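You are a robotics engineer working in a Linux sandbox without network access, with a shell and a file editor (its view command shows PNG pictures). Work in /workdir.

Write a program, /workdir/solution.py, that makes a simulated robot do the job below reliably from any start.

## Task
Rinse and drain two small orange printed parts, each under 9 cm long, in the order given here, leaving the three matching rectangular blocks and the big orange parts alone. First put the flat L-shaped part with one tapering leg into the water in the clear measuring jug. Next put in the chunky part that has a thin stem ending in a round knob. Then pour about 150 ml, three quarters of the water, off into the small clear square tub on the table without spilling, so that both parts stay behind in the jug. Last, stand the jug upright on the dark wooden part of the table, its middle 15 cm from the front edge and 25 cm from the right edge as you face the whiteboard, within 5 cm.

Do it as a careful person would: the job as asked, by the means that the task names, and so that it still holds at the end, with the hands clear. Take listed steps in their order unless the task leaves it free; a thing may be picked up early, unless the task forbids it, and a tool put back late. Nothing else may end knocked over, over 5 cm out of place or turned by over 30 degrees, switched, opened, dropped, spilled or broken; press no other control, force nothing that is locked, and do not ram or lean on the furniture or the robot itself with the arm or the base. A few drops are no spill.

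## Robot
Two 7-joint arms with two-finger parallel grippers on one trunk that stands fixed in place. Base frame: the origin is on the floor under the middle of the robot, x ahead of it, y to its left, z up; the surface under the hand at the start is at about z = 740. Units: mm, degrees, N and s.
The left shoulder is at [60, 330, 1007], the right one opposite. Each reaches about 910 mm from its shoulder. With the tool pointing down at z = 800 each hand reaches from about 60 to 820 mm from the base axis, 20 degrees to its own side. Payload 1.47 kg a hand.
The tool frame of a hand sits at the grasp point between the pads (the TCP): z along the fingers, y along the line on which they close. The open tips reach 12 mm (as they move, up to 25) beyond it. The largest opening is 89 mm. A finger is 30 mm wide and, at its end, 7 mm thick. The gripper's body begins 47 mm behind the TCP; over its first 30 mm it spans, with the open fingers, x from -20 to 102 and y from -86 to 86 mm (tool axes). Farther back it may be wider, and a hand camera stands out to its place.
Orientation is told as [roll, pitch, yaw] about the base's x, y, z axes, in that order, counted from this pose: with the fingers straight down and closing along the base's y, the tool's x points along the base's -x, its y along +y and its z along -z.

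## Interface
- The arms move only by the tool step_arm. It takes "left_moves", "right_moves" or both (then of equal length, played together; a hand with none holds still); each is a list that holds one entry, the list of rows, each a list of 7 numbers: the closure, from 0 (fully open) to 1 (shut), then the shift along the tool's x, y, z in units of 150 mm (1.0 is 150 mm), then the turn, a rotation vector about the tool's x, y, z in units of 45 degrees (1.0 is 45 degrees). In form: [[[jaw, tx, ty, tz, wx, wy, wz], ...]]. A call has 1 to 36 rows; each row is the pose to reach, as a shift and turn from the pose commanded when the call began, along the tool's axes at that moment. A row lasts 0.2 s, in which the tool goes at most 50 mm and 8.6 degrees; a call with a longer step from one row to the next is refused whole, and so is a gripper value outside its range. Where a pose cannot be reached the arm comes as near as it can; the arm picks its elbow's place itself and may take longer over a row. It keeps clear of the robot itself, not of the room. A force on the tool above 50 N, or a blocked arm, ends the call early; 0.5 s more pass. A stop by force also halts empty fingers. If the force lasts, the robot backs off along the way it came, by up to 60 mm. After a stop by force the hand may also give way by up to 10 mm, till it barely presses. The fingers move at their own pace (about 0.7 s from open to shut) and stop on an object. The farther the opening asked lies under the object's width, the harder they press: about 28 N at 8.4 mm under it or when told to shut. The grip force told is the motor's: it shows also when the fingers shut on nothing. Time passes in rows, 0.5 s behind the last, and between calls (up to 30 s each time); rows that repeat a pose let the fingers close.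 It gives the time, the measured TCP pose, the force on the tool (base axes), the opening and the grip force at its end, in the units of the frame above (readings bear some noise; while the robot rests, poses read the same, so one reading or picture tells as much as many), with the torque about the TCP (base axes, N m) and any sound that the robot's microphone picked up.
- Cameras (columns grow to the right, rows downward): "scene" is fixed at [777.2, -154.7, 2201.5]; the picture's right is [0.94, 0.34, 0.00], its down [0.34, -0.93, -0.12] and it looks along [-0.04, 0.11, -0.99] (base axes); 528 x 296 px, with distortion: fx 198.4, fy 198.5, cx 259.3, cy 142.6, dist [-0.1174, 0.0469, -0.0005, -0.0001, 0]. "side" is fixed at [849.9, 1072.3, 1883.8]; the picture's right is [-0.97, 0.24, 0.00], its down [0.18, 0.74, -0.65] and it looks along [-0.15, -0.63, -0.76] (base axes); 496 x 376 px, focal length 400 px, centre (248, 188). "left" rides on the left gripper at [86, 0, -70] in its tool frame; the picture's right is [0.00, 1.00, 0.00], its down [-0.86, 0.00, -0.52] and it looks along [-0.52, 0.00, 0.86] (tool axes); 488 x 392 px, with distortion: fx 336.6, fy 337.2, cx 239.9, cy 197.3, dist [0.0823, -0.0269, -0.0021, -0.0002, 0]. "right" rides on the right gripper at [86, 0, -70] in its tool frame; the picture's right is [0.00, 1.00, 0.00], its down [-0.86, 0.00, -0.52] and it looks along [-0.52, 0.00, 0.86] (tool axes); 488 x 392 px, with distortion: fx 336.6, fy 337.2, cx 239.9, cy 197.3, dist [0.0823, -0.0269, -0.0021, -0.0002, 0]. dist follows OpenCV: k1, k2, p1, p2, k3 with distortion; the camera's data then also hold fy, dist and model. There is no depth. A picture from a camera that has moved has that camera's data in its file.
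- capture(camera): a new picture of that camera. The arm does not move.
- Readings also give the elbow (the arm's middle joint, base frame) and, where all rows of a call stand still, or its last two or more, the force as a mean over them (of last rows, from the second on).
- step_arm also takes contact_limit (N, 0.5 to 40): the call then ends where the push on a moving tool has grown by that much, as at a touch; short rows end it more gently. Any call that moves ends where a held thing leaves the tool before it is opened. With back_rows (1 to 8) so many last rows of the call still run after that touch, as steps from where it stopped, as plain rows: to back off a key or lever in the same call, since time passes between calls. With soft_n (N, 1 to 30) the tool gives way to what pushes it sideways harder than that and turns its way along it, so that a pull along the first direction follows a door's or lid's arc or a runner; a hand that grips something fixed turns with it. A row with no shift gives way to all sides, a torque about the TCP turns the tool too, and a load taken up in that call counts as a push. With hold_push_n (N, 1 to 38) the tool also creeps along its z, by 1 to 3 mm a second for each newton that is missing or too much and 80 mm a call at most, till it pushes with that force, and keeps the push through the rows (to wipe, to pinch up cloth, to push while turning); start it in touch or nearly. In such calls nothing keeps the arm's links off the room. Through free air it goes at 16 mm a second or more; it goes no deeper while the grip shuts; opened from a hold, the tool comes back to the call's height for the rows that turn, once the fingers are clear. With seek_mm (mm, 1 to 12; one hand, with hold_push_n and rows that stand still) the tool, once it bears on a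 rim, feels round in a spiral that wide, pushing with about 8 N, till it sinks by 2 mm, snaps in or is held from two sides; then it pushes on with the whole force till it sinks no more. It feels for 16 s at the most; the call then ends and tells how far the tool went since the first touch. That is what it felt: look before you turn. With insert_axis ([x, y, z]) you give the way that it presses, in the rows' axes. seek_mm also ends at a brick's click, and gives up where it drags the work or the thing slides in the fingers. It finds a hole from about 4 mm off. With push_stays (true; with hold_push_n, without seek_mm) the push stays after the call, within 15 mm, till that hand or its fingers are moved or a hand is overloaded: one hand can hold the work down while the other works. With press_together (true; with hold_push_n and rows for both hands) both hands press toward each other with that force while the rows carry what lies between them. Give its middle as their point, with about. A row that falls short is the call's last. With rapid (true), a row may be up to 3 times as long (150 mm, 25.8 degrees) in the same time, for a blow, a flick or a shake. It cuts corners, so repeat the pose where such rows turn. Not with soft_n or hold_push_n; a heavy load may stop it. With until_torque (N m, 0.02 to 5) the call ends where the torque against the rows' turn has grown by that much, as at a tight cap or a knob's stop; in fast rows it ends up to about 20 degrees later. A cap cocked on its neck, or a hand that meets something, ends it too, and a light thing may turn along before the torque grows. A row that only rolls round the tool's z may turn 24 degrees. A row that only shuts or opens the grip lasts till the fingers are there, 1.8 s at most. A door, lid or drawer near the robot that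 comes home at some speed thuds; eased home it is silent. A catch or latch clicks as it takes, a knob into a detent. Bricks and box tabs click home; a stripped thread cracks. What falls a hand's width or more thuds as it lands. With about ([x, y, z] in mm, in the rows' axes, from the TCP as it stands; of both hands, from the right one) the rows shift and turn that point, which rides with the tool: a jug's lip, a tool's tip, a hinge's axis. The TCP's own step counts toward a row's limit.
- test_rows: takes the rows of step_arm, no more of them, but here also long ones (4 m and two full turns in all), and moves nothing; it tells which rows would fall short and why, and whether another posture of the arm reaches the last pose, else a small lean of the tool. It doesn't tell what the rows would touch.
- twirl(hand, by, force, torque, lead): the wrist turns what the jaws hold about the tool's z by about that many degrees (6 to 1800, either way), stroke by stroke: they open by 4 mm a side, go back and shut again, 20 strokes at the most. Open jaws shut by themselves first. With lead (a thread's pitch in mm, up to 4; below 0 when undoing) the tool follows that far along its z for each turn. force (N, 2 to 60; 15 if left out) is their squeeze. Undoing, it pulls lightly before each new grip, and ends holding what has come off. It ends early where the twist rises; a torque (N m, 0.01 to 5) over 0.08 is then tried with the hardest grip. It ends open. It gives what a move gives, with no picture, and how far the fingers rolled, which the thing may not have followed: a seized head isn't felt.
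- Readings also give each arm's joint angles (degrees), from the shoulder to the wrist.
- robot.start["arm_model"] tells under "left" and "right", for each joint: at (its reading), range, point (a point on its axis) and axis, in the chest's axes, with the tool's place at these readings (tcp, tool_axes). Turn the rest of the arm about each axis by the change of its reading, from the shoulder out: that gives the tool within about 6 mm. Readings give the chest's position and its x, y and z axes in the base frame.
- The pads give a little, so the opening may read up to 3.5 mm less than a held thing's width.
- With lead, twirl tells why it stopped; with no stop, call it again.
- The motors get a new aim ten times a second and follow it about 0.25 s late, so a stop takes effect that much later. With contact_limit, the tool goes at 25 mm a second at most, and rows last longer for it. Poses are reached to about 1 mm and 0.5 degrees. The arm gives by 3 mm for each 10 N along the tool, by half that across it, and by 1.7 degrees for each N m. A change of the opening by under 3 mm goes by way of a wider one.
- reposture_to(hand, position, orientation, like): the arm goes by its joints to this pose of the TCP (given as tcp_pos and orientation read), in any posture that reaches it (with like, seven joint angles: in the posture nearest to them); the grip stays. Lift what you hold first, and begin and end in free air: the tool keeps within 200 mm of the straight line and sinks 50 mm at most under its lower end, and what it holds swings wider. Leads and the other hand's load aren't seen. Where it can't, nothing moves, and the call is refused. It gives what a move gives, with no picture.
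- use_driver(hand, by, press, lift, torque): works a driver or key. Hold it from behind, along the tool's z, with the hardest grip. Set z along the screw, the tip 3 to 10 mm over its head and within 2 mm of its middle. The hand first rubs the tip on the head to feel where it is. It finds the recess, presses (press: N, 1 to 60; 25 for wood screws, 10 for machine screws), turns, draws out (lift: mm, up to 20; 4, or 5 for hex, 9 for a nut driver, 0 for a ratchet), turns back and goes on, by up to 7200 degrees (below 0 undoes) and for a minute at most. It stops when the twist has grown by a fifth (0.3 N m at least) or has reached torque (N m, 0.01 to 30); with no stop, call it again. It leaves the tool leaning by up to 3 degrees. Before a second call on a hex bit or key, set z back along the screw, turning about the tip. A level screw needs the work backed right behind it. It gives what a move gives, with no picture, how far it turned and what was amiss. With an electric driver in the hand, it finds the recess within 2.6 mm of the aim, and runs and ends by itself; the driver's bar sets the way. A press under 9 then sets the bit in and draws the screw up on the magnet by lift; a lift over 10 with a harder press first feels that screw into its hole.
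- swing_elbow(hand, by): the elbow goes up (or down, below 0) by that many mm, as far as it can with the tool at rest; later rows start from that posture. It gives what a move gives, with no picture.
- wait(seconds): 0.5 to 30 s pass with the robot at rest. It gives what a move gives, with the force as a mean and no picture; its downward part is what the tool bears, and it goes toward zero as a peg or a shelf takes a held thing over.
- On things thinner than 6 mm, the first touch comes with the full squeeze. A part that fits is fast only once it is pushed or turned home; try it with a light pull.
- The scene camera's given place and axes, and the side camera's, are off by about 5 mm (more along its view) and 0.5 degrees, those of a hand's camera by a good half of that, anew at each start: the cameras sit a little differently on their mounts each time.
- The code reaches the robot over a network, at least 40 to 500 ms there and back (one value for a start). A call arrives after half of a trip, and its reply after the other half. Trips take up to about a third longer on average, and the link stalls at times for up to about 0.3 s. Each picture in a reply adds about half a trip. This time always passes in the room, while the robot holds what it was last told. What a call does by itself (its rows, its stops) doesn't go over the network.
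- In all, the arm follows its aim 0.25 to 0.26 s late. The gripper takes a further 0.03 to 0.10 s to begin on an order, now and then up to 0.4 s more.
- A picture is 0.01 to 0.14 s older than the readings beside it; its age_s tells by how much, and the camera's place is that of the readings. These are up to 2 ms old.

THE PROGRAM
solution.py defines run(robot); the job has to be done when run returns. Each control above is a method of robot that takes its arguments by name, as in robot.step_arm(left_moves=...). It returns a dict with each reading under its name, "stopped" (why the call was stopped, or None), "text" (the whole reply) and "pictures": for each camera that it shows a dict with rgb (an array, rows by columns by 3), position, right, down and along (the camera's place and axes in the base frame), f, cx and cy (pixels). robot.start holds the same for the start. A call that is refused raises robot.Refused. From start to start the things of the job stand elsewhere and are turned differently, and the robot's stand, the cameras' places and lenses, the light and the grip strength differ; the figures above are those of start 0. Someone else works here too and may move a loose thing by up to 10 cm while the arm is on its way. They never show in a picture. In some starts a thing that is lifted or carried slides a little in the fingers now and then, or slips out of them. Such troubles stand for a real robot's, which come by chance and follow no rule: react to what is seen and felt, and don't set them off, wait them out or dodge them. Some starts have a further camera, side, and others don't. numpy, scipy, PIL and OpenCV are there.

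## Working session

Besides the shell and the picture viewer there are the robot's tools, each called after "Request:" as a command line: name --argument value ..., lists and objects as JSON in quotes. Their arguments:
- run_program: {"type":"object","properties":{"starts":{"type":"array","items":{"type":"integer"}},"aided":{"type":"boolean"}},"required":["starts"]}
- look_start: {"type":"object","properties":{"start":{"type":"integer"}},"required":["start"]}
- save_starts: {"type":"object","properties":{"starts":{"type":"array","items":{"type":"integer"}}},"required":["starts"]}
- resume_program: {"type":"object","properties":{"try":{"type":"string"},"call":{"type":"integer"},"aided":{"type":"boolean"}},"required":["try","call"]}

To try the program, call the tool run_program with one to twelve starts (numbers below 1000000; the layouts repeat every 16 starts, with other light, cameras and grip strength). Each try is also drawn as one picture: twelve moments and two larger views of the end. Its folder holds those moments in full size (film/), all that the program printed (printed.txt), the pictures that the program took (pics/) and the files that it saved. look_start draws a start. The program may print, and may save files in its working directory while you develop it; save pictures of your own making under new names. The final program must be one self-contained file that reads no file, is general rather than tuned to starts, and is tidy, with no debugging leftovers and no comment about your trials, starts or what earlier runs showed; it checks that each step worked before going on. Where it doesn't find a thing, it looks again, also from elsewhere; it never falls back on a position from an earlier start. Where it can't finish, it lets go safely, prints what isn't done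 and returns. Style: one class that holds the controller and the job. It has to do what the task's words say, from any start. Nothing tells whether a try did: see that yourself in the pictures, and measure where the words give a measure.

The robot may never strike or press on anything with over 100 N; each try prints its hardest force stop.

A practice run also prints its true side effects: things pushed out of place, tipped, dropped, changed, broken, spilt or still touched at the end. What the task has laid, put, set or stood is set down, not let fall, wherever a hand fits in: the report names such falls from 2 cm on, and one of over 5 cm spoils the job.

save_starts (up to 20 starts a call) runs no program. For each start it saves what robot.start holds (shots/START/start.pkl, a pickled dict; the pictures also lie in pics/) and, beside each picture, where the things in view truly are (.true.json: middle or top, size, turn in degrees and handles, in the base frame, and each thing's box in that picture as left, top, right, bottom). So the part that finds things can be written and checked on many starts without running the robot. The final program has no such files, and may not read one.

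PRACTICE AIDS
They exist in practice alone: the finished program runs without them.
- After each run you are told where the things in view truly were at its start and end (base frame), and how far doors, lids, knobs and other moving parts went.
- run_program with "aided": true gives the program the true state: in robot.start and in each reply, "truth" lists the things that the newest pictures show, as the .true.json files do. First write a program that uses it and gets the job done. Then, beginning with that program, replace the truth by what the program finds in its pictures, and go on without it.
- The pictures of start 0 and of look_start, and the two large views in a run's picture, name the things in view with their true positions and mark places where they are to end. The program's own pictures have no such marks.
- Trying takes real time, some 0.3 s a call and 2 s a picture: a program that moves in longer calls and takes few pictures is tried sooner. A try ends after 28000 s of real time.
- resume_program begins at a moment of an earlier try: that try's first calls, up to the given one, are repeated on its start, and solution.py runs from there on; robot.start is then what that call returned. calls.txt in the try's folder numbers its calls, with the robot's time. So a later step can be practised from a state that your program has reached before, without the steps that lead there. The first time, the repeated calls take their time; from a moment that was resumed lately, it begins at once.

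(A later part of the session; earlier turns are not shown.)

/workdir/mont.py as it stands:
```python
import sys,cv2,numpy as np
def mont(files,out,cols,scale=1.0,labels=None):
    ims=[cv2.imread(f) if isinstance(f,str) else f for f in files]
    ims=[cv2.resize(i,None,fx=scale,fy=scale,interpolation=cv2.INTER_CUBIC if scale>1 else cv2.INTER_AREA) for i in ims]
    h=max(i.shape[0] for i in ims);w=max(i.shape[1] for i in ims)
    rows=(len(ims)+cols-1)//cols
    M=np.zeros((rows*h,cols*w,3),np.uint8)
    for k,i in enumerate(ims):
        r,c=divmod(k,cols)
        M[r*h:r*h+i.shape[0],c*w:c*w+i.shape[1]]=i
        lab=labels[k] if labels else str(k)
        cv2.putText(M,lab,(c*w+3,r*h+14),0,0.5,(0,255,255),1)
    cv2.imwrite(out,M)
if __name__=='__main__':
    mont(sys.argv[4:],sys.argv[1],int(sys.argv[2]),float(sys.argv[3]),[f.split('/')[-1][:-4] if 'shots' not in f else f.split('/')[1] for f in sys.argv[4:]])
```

View /workdir/v/s110.png

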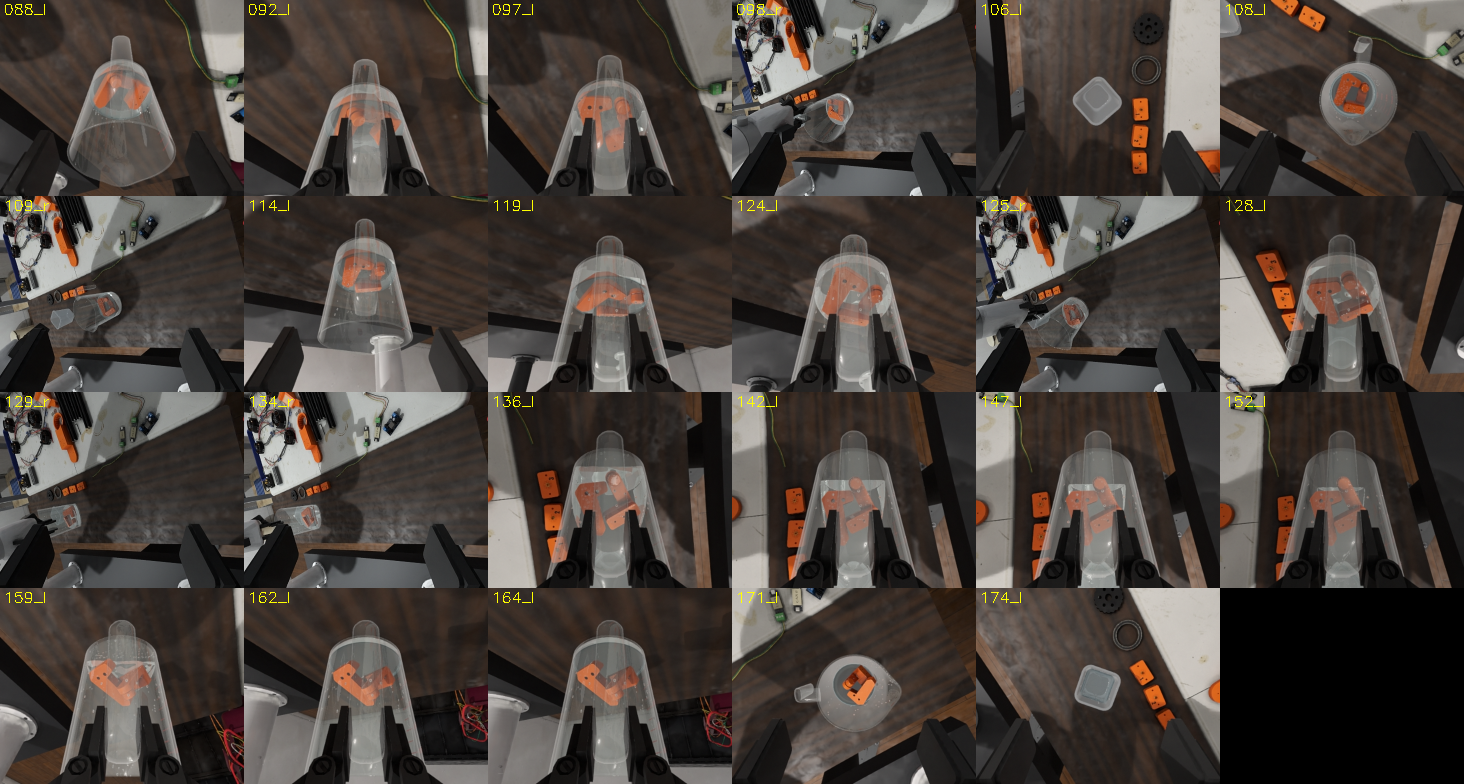

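```bash
cd /workdir && cat > u9.py <<'E'
import sys,glob,cv2
from mont import mont
for s in sys.argv[1:]:
    fs=[f for f in sorted(glob.glob(f'runs/037_start{s}/pics/*t.png')) if int(f.split('/')[-1][:3])>0]
    mont([cv2.imread(f) for f in fs],f'v/m{s}.png',10,0.32,[f.split('/')[-1][:5] for f in fs])
E
python3 u9.py 104 107 108 111 112 116 117 119; for s in 104 105 106 107 108 109 110 111 112 116 117 119; do echo $s $(wc -l < runs/037_start$s/calls.txt) $(tail -1 runs/037_start$s/calls.txt); done; sed -n 160,195p solution.py
```

```text
104 125 125 338.7 s reposture_to
105 116 116 316.0 s reposture_to
106 116 116 335.0 s reposture_to
107 124 124 389.7 s step_arm
108 128 128 370.8 s step_arm
109 115 115 328.9 s step_arm
110 143 143 387.2 s reposture_to
111 129 129 354.9 s reposture_to
112 128 128 378.7 s reposture_to
116 132 132 402.5 s reposture_to
117 145 145 396.9 s reposture_to
119 132 132 382.7 s reposture_to


def off_tub(jug, tub):
    """A pose of the jug, shifted as far as is needed to give the tub a wide berth."""
    return shift(unit(jug[:2, 3] - tub[:2, 3]) * max(0.0, TUB_BERTH - apart(jug, tub))) @ jug


def lifted(jug, tub):
    """The pose in which the jug is carried, over one in which it stands."""
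    return off_tub(shift(LIFT * UP) @ jug @ turn("y", CARRY_TILT), tub)


def slide(a, b):
    """How far the jug's lip moves in the hand between two grips."""
    return float(np.linalg.norm(apply(np.linalg.inv(a), JUG_LIP) - apply(np.linalg.inv(b), JUG_LIP)))


def pouring_pose(tub, azimuth, tilt):
    """The jug tipped toward the azimuth, its lip over the tub and as low as its wall allows."""
    short = np.interp(tilt, [CARRY_TILT, 45], [42, 8])
    height = np.interp(tilt, [CARRY_TILT, 45, 55, 62, 75], [97, 62, 42, 33, 28])
    over = shift(tub[:3, 3] + UP * (TUB_HEIGHT + height)) @ turn("z", azimuth)
    return over @ shift([-short, 0, 0]) @ turn("y", tilt) @ shift(-JUG_LIP)


def carrying_path(start, end, swing, steps=8):
    """Jug poses from start to end, turning by swing about the vertical."""
    unturned = shift(end[:3, 3]) @ turn("z", -swing) @ shift(-end[:3, 3]) @ end
    path = []
    for share in np.linspace(0, 1, steps + 1):
        pose = blend(start, unturned, share)
        pose[:3, :3] = turn("z", share * swing)[:3, :3] @ pose[:3, :3]
        path.append(pose)
    return path
```

View /workdir/v/m104.png

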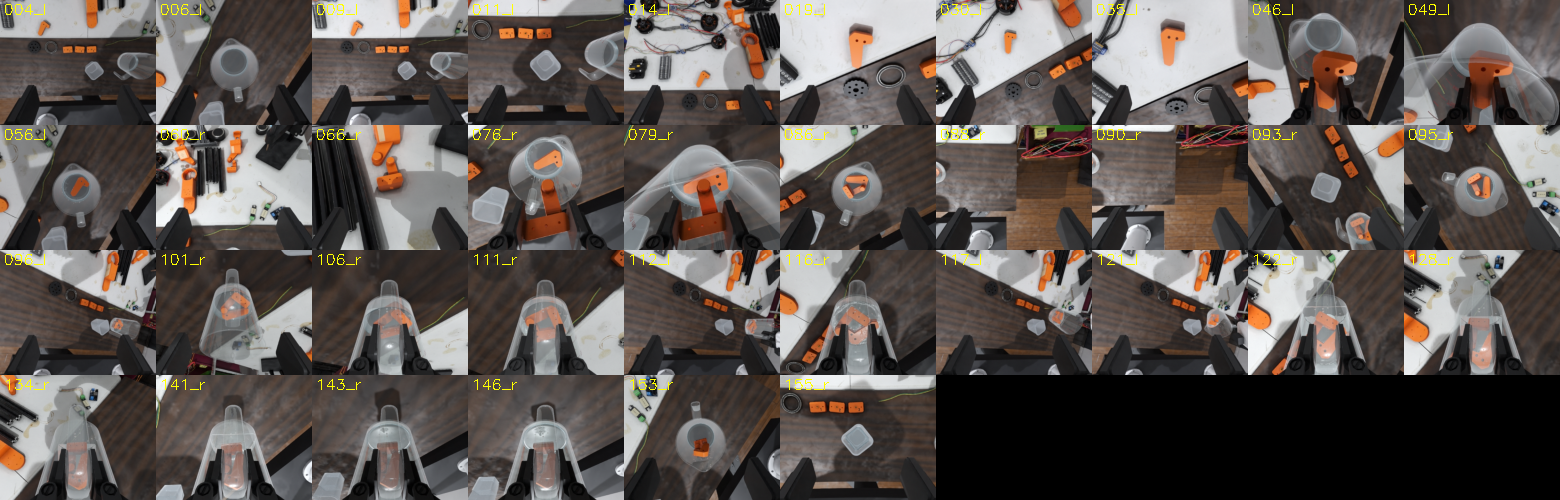

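View /workdir/v/m107.png

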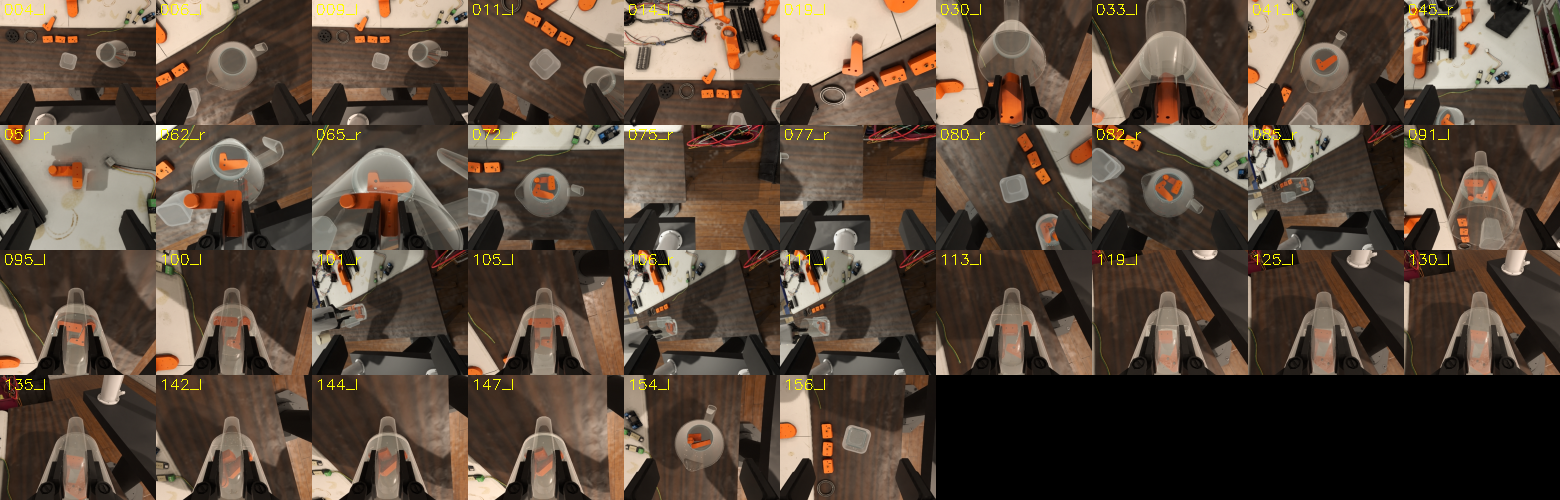

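View /workdir/v/m108.png

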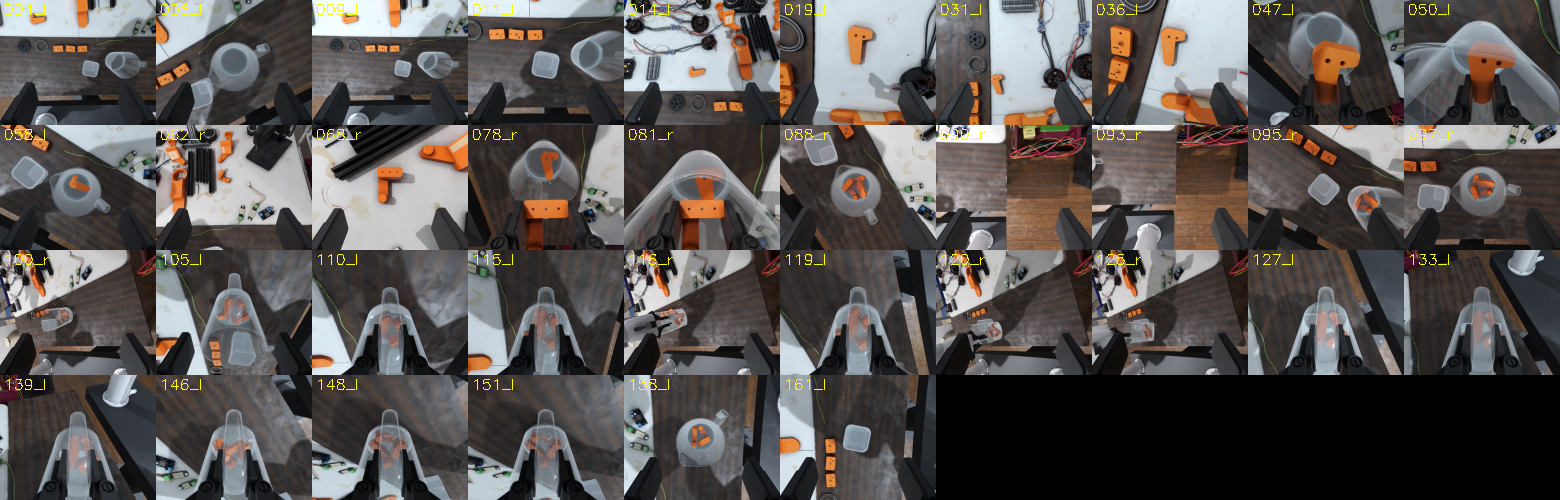

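View /workdir/v/m111.png

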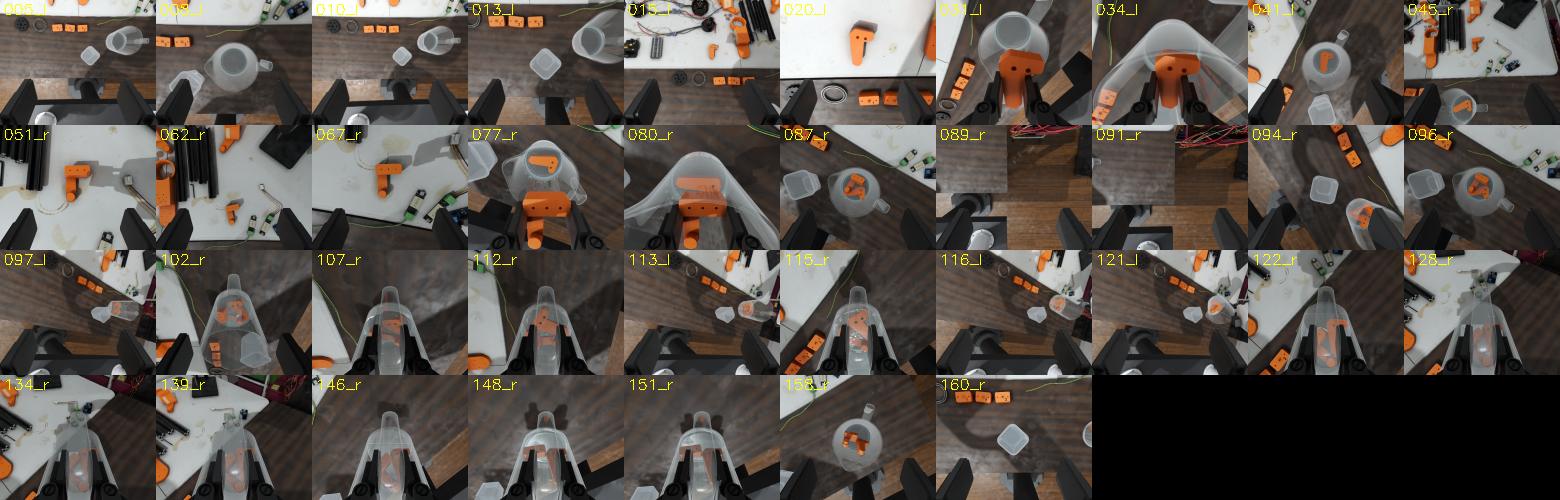

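View /workdir/v/m112.png

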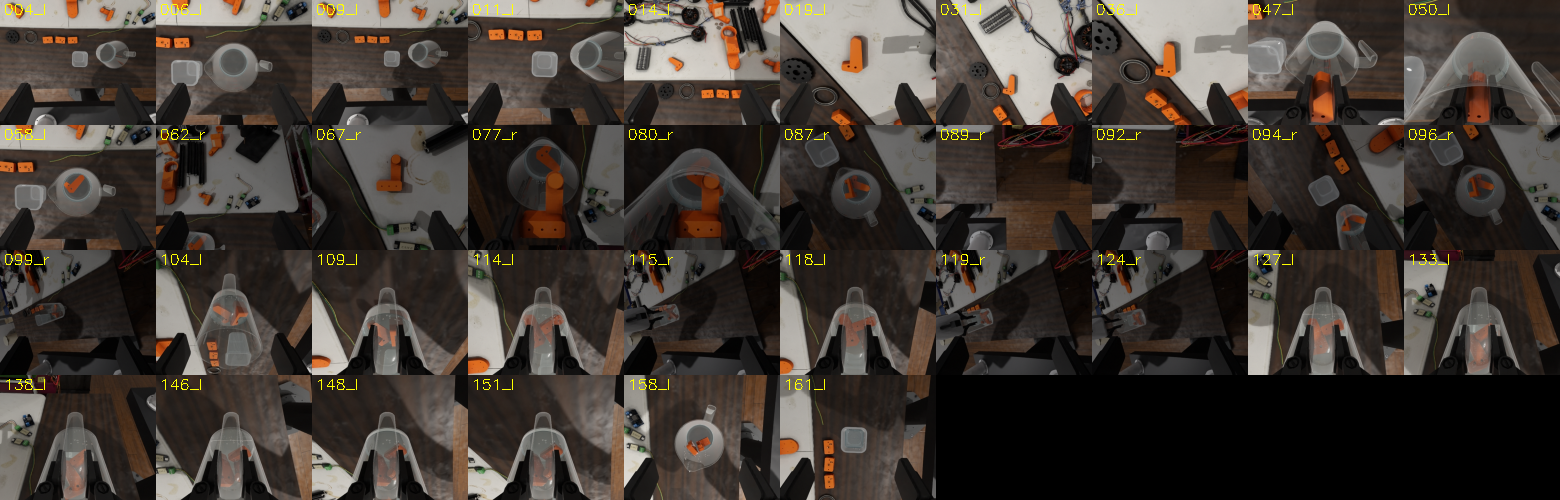

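View /workdir/v/m116.png

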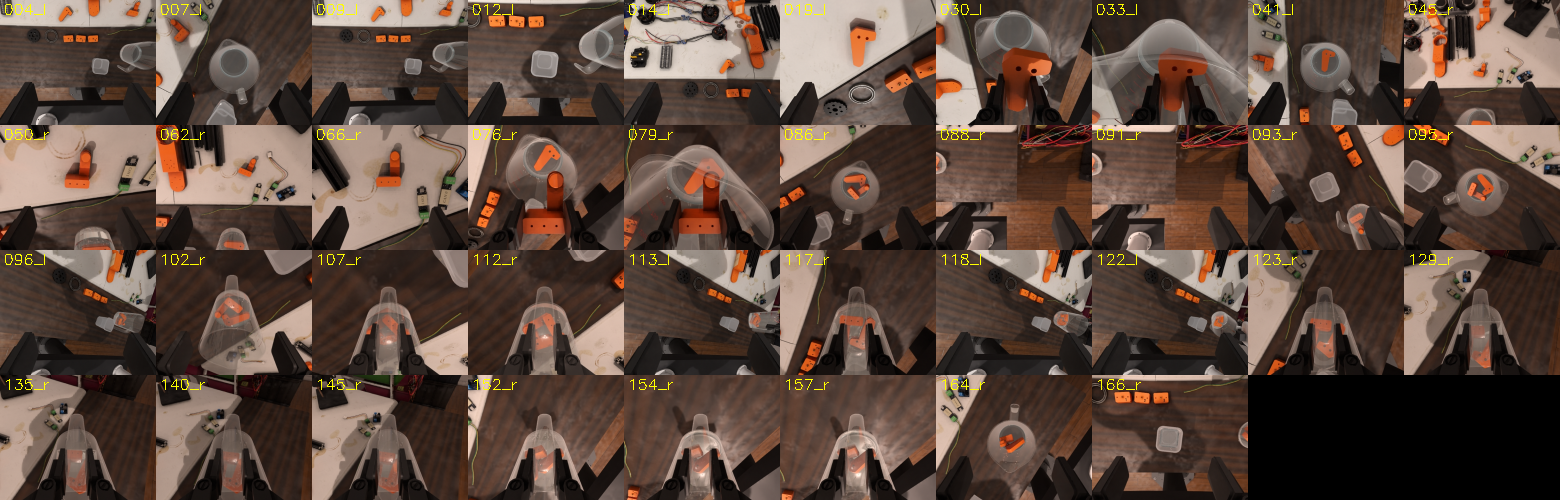

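View /workdir/v/m117.png

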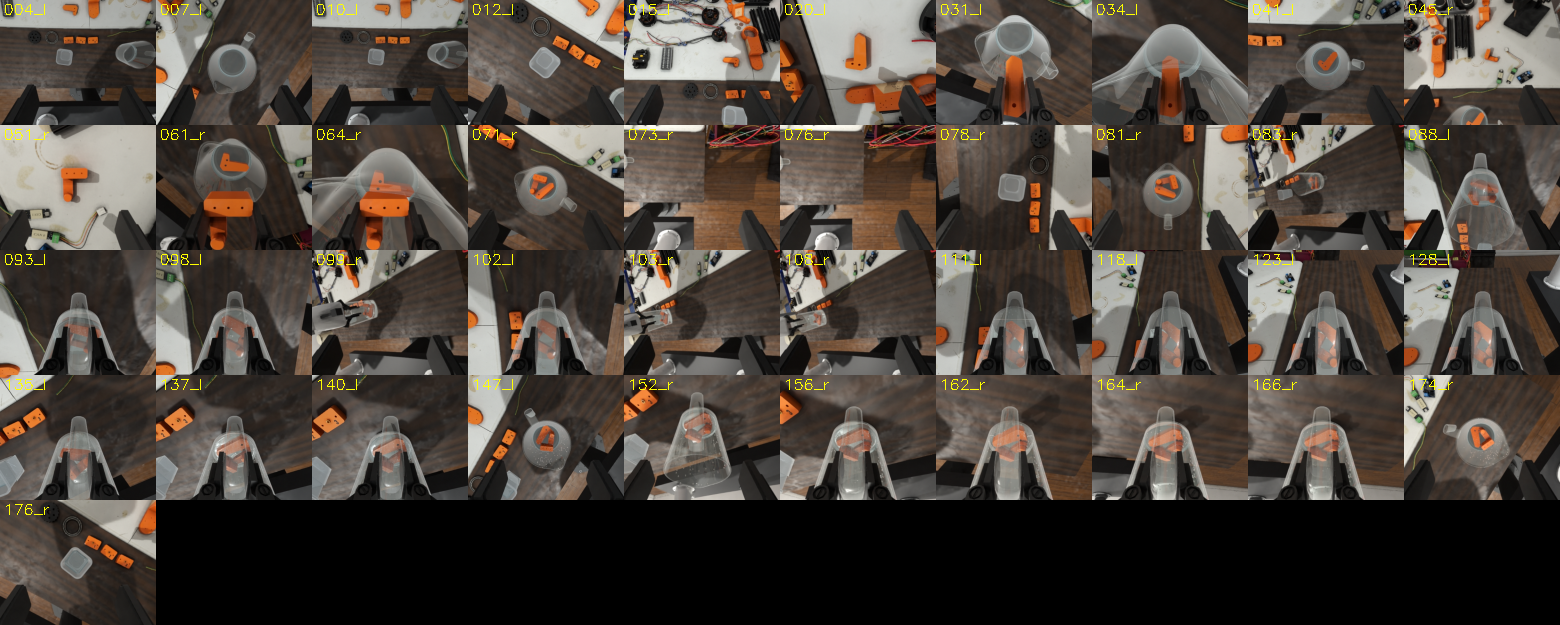

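View /workdir/v/m119.png

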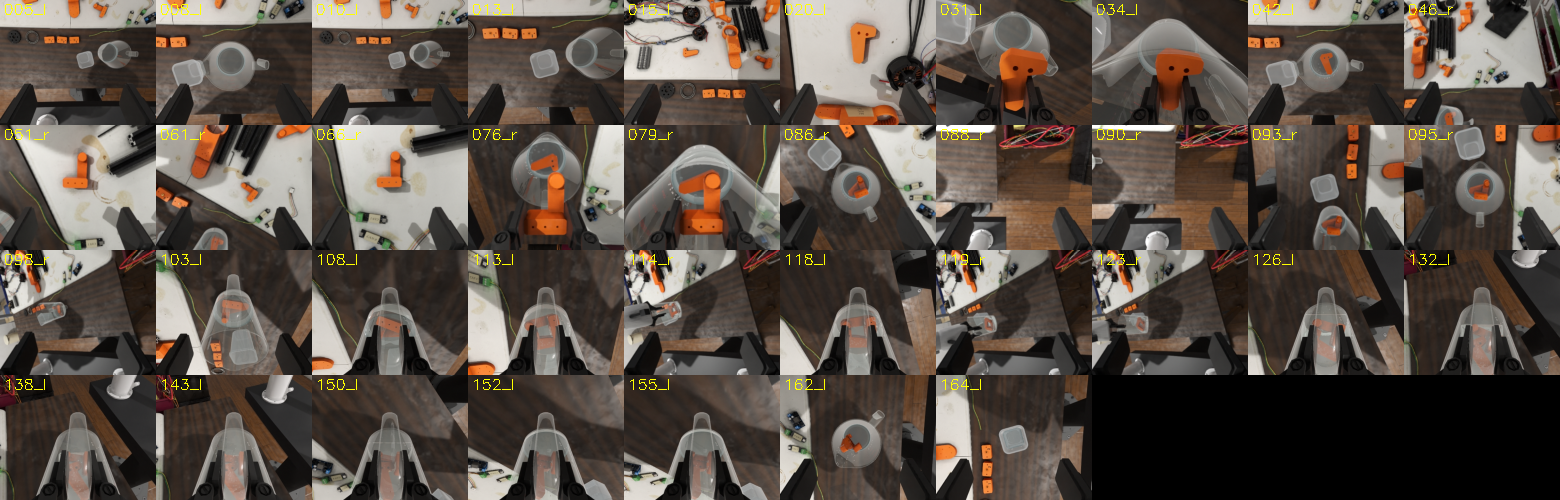

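```bash
cd /workdir && sed -n 955,1038p solution.py; for s in 104 108 111 112 116 119; do echo "== $s"; sed -n 10,66p runs/037_start$s/calls.txt | awk '{printf "%s:%s:%s ", $1,$2,substr($4,1,4)}'; echo; done
```

```text
    def pinch(self, hand, grasp, width, opening):
        """Comes down round a part and grips it. Tells whether it is in the hand."""
        self.set_opening(hand, opening)
        self.feel(hand, [shift(50 * UP) @ grasp, grasp])
        if gap(self.pose(hand), grasp)[0] < 6 and abs(self.set_opening(hand, 0) - width) < 6:
            return True
        self.release(hand, opening)
        return False

    def release(self, hand, opening=None):
        """Opens the fingers a little, draws them straight up and opens them fully. Gives the pose where they opened."""
        pose = self.pose(hand)
        self.set_opening(hand, opening or self.opening(hand) + 14)
        if pose[2, 3] < RELEASE_Z + 80:
            self.move(hand, [shift(100 * UP) @ pose], speed=100.0)
        self.set_opening(hand, FULL_OPENING)
        return pose

    def pick(self, part, near):
        """Finds a part and grips it. Gives the hand and the part's corners in the tool frame."""
        doubted, failed, sighting = [], [], None
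        for _ in range(12):
            picture, from_afar, near = sighting or self.find(part, near, doubted)
            sighting, choice = None, self.plan_pinch(picture, part, near, failed)
            if choice is None:
                doubted.append(near)
                continue
            hand, joints, (_, (before, grasp), width, opening) = choice
            if self.go(hand, before, joints):
                picture = self.look(hand)
                close_up, seen = (find_part(picture, part, [rest_of(part, near)], *around(near, 130)) or [(0, near)])[0]
                if max(gap(seen, near)) > 15 and close_up > LIKENESS:
                    sighting = picture, close_up, seen
                    continue
                if max(gap(seen, near)) > 15 or (from_afar + close_up) / 2 < LIKENESS + 0.01:
                    doubted.append(near)
                elif self.pinch(hand, seen @ np.linalg.inv(near) @ grasp, width, opening):
                    return hand, apply(np.linalg.inv(self.pose(hand)) @ seen, np.concatenate(part["bodies"]))
            failed.append(grasp)
        raise RuntimeError(f"{part['name']} could not be gripped")

    def ways_into_jug(self, corners):
        """Options to lower a held part into the middle of the jug, as deep as the hand fits."""
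        outline = np.vstack([corners, [(x, y, -20) for x in (-15, 15) for y in (-38, 38)]])
        options = []
        for azimuth, lean in itertools.product(range(0, 360, 30), (0, 15, 30, 40)):
            tool = tool_pose([0, 0, RELEASE_Z + lean / 4], azimuth, lean)
            middle, radius = cv2.minEnclosingCircle(apply(tool, outline)[:, :2].astype(np.float32))
            tool = shift(self.jug[:2, 3] - middle) @ tool
            options.append((lean / 60 + max(0, radius - 45) / 15, [shift(115 * UP) @ tool, tool]))
        return options

    def lower_into_jug(self, hand, corners):
        """Carries a held part over the jug and down into it. Tells whether it is inside."""
        choice = self.easiest(self.ways_into_jug(corners), [hand])
        if choice is None:
            return False
        _, joints, (_, (over, inside)) = choice
        if not (self.go(hand, over, joints) and self.holds_something(hand) and self.jug_is_still_there(hand)):
            return False
        if self.feel(hand, [inside], speed=20.0) and self.holds_something(hand):
            self.move(hand, [shift(5 * UP) @ self.pose(hand)])
        return self.pose(hand)[2, 3] < inside[2, 3] + 15 and self.jug_is_still_there(hand)

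    def put_in_jug(self, hand, corners):
        """Lets go of a held part in the jug, or puts it back if that fails. Gives the pose where it left the hand."""
        origin = self.pose(hand)
        self.move(hand, [shift(60 * UP) @ origin], speed=100.0)
        inside = self.holds_something(hand) and self.lower_into_jug(hand, corners)
        if self.holds_something(hand) and not inside:
            self.go(hand, shift(50 * UP) @ origin)
            self.feel(hand, [origin])
        return self.release(hand)

    def rinse(self, part, covered):
        """Puts a part into the jug, in which orange things cover an area. Gives the area that they cover then."""
        last = None
        for _ in range(7):
            last = self.put_in_jug(*self.pick(part, last))
            area = self.measure_jug()
            if area > covered + 400 or (area > 500 and apart(last, self.jug) < 35):
                return area
        raise RuntimeError(f"{part['name']} did not get into the jug")

== 104
10:22.0:step 11:22.1:capt 12:27.2:repo 13:34.3:step 14:34.4:capt 15:36.5:step 16:41.9:step 17:43.0:step 18:44.2:step 19:46.8:step 20:48.0:step 21:50.1:step 22:52.9:step 23:53.0:capt 24:57.3:step 25:64.2:step 26:64.3:capt 27:66.5:step 28:71.7:step 29:73.0:step 30:74.9:step 31:77.2:step 32:80.9:step 33:83.5:step 34:83.6:capt 35:91.6:step 36:91.7:capt 37:94.3:step 38:96.5:step 39:97.7:step 40:99.4:step 41:101.1:repo 42:101.2:capt 43:104.5:repo 44:107.0:repo 45:107.1:capt 46:113.2:step 47:118.1:step 48:123.2:step 49:123.2:capt 50:126.0:step 51:132.7:step 52:134.3:step 53:136.3:step 54:138.6:step 55:140.8:repo 56:143.4:step 57:143.5:capt 58:151.8:step 59:151.9:capt 60:154.2:step 61:156.4:step 62:157.4:step 63:159.1:step 64:161.1:step 65:161.2:capt 66:164.8:repo 
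== 108
10:22.5:step 11:22.8:capt 12:30.0:step 13:37.2:step 14:37.5:capt 15:40.1:step 16:45.7:step 17:47.2:step 18:48.6:step 19:51.2:step 20:52.7:step 21:55.1:step 22:57.4:step 23:57.7:capt 24:62.7:step 25:69.9:step 26:70.2:capt 27:72.9:step 28:78.6:step 29:79.8:step 30:82.1:step 31:84.6:step 32:87.9:step 33:90.8:step 34:91.1:capt 35:99.8:step 36:100.2:capt 37:102.8:step 38:105.2:step 39:106.6:step 40:108.6:step 41:111.2:step 42:111.6:capt 43:116.0:repo 44:118.8:repo 45:119.2:capt 46:126.3:repo 47:131.4:step 48:136.5:step 49:136.8:capt 50:139.5:step 51:145.8:step 52:147.9:step 53:150.1:step 54:152.7:step 55:155.6:step 56:158.4:step 57:158.8:capt 58:167.6:step 59:168.0:capt 60:170.8:step 61:173.2:step 62:174.6:step 63:176.5:step 64:179.3:step 65:179.6:capt 66:184.2:step 
== 111
10:20.9:capt 11:23.9:step 12:24.0:capt 13:29.2:repo 14:36.8:step 15:37.0:capt 16:39.1:step 17:44.5:step 18:45.7:step 19:47.7:step 20:50.1:step 21:53.1:step 22:55.7:step 23:55.8:capt 24:64.2:step 25:64.3:capt 26:66.6:step 27:68.8:step 28:70.0:step 29:71.7:step 30:73.2:repo 31:73.3:capt 32:77.2:repo 33:79.5:repo 34:79.6:capt 35:85.0:repo 36:89.6:step 37:94.2:step 38:94.3:capt 39:97.1:step 40:103.2:step 41:104.8:step 42:106.0:step 43:108.4:step 44:109.4:step 45:111.5:step 46:113.0:step 47:113.1:capt 48:119.4:step 49:126.6:step 50:126.7:capt 51:128.8:step 52:134.4:step 53:136.1:step 54:138.1:step 55:140.4:step 56:141.8:repo 57:144.4:step 58:144.5:capt 59:153.2:step 60:153.3:capt 61:155.5:step 62:157.7:step 63:158.9:step 64:160.7:step 65:162.7:step 66:162.8:capt 
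== 112
10:25.1:step 11:25.5:capt 12:31.1:repo 13:38.7:step 14:39.1:capt 15:41.9:step 16:47.4:step 17:48.9:step 18:50.5:step 19:53.3:step 20:54.8:step 21:57.2:step 22:59.6:step 23:60.0:capt 24:65.2:step 25:72.5:step 26:72.9:capt 27:75.5:step 28:81.3:step 29:82.9:step 30:85.2:step 31:87.9:step 32:91.5:step 33:94.4:step 34:94.9:capt 35:103.4:step 36:103.8:capt 37:106.8:step 38:109.3:step 39:111.0:step 40:113.1:step 41:115.4:step 42:115.9:capt 43:119.5:repo 44:122.3:repo 45:122.7:capt 46:130.2:repo 47:137.8:step 48:138.2:capt 49:141.0:step 50:146.7:step 51:148.8:step 52:151.2:step 53:153.8:step 54:156.2:step 55:159.1:step 56:159.5:capt 57:167.9:step 58:168.3:capt 59:171.4:step 60:174.1:step 61:175.6:step 62:177.6:step 63:180.4:step 64:180.8:capt 65:185.8:step 66:186.3:capt 
== 116
10:23.6:step 11:23.9:capt 12:29.4:repo 13:36.6:step 14:36.9:capt 15:39.3:step 16:44.7:step 17:46.1:step 18:48.3:step 19:50.8:step 20:54.2:step 21:57.0:step 22:57.3:capt 23:65.7:step 24:66.0:capt 25:68.6:step 26:71.0:step 27:72.3:step 28:74.3:step 29:76.5:step 30:76.8:capt 31:82.4:step 32:85.0:repo 33:85.3:capt 34:91.8:step 35:99.4:step 36:99.7:capt 37:102.8:step 38:108.5:step 39:110.0:step 40:111.7:step 41:114.2:step 42:115.6:step 43:118.0:step 44:120.3:step 45:120.6:capt 46:126.5:repo 47:133.9:step 48:134.2:capt 49:136.6:step 50:142.3:step 51:144.2:step 52:146.4:step 53:148.9:step 54:150.7:repo 55:153.5:step 56:153.8:capt 57:162.5:step 58:162.8:capt 59:165.4:step 60:167.8:step 61:169.2:step 62:171.2:step 63:173.8:step 64:174.1:capt 65:178.0:repo 66:178.3:capt 
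== 119
10:23.6:capt 11:26.6:step 12:26.9:capt 13:34.5:step 14:42.2:step 15:42.5:capt 16:45.1:step 17:50.6:step 18:52.0:step 19:54.1:step 20:56.6:step 21:60.0:step 22:62.7:step 23:63.0:capt 24:71.3:step 25:71.5:capt 26:74.3:step 27:76.9:step 28:78.2:step 29:80.1:step 30:82.7:step 31:83.0:capt 32:86.5:repo 33:89.1:repo 34:89.4:capt 35:96.3:repo 36:104.0:step 37:104.2:capt 38:106.6:step 39:111.8:step 40:112.8:step 41:115.1:step 42:116.5:step 43:118.8:step 44:120.5:repo 45:120.7:capt 46:127.4:repo 47:135.2:step 48:135.4:capt 49:137.7:step 50:143.5:step 51:145.3:step 52:147.5:step 53:150.0:step 54:152.2:step 55:155.2:step 56:155.4:capt 57:163.8:step 58:164.0:capt 59:166.4:step 60:168.8:step 61:170.1:step 62:172.0:step 63:174.6:step 64:174.9:capt 65:179.7:step 66:179.9:capt 
```

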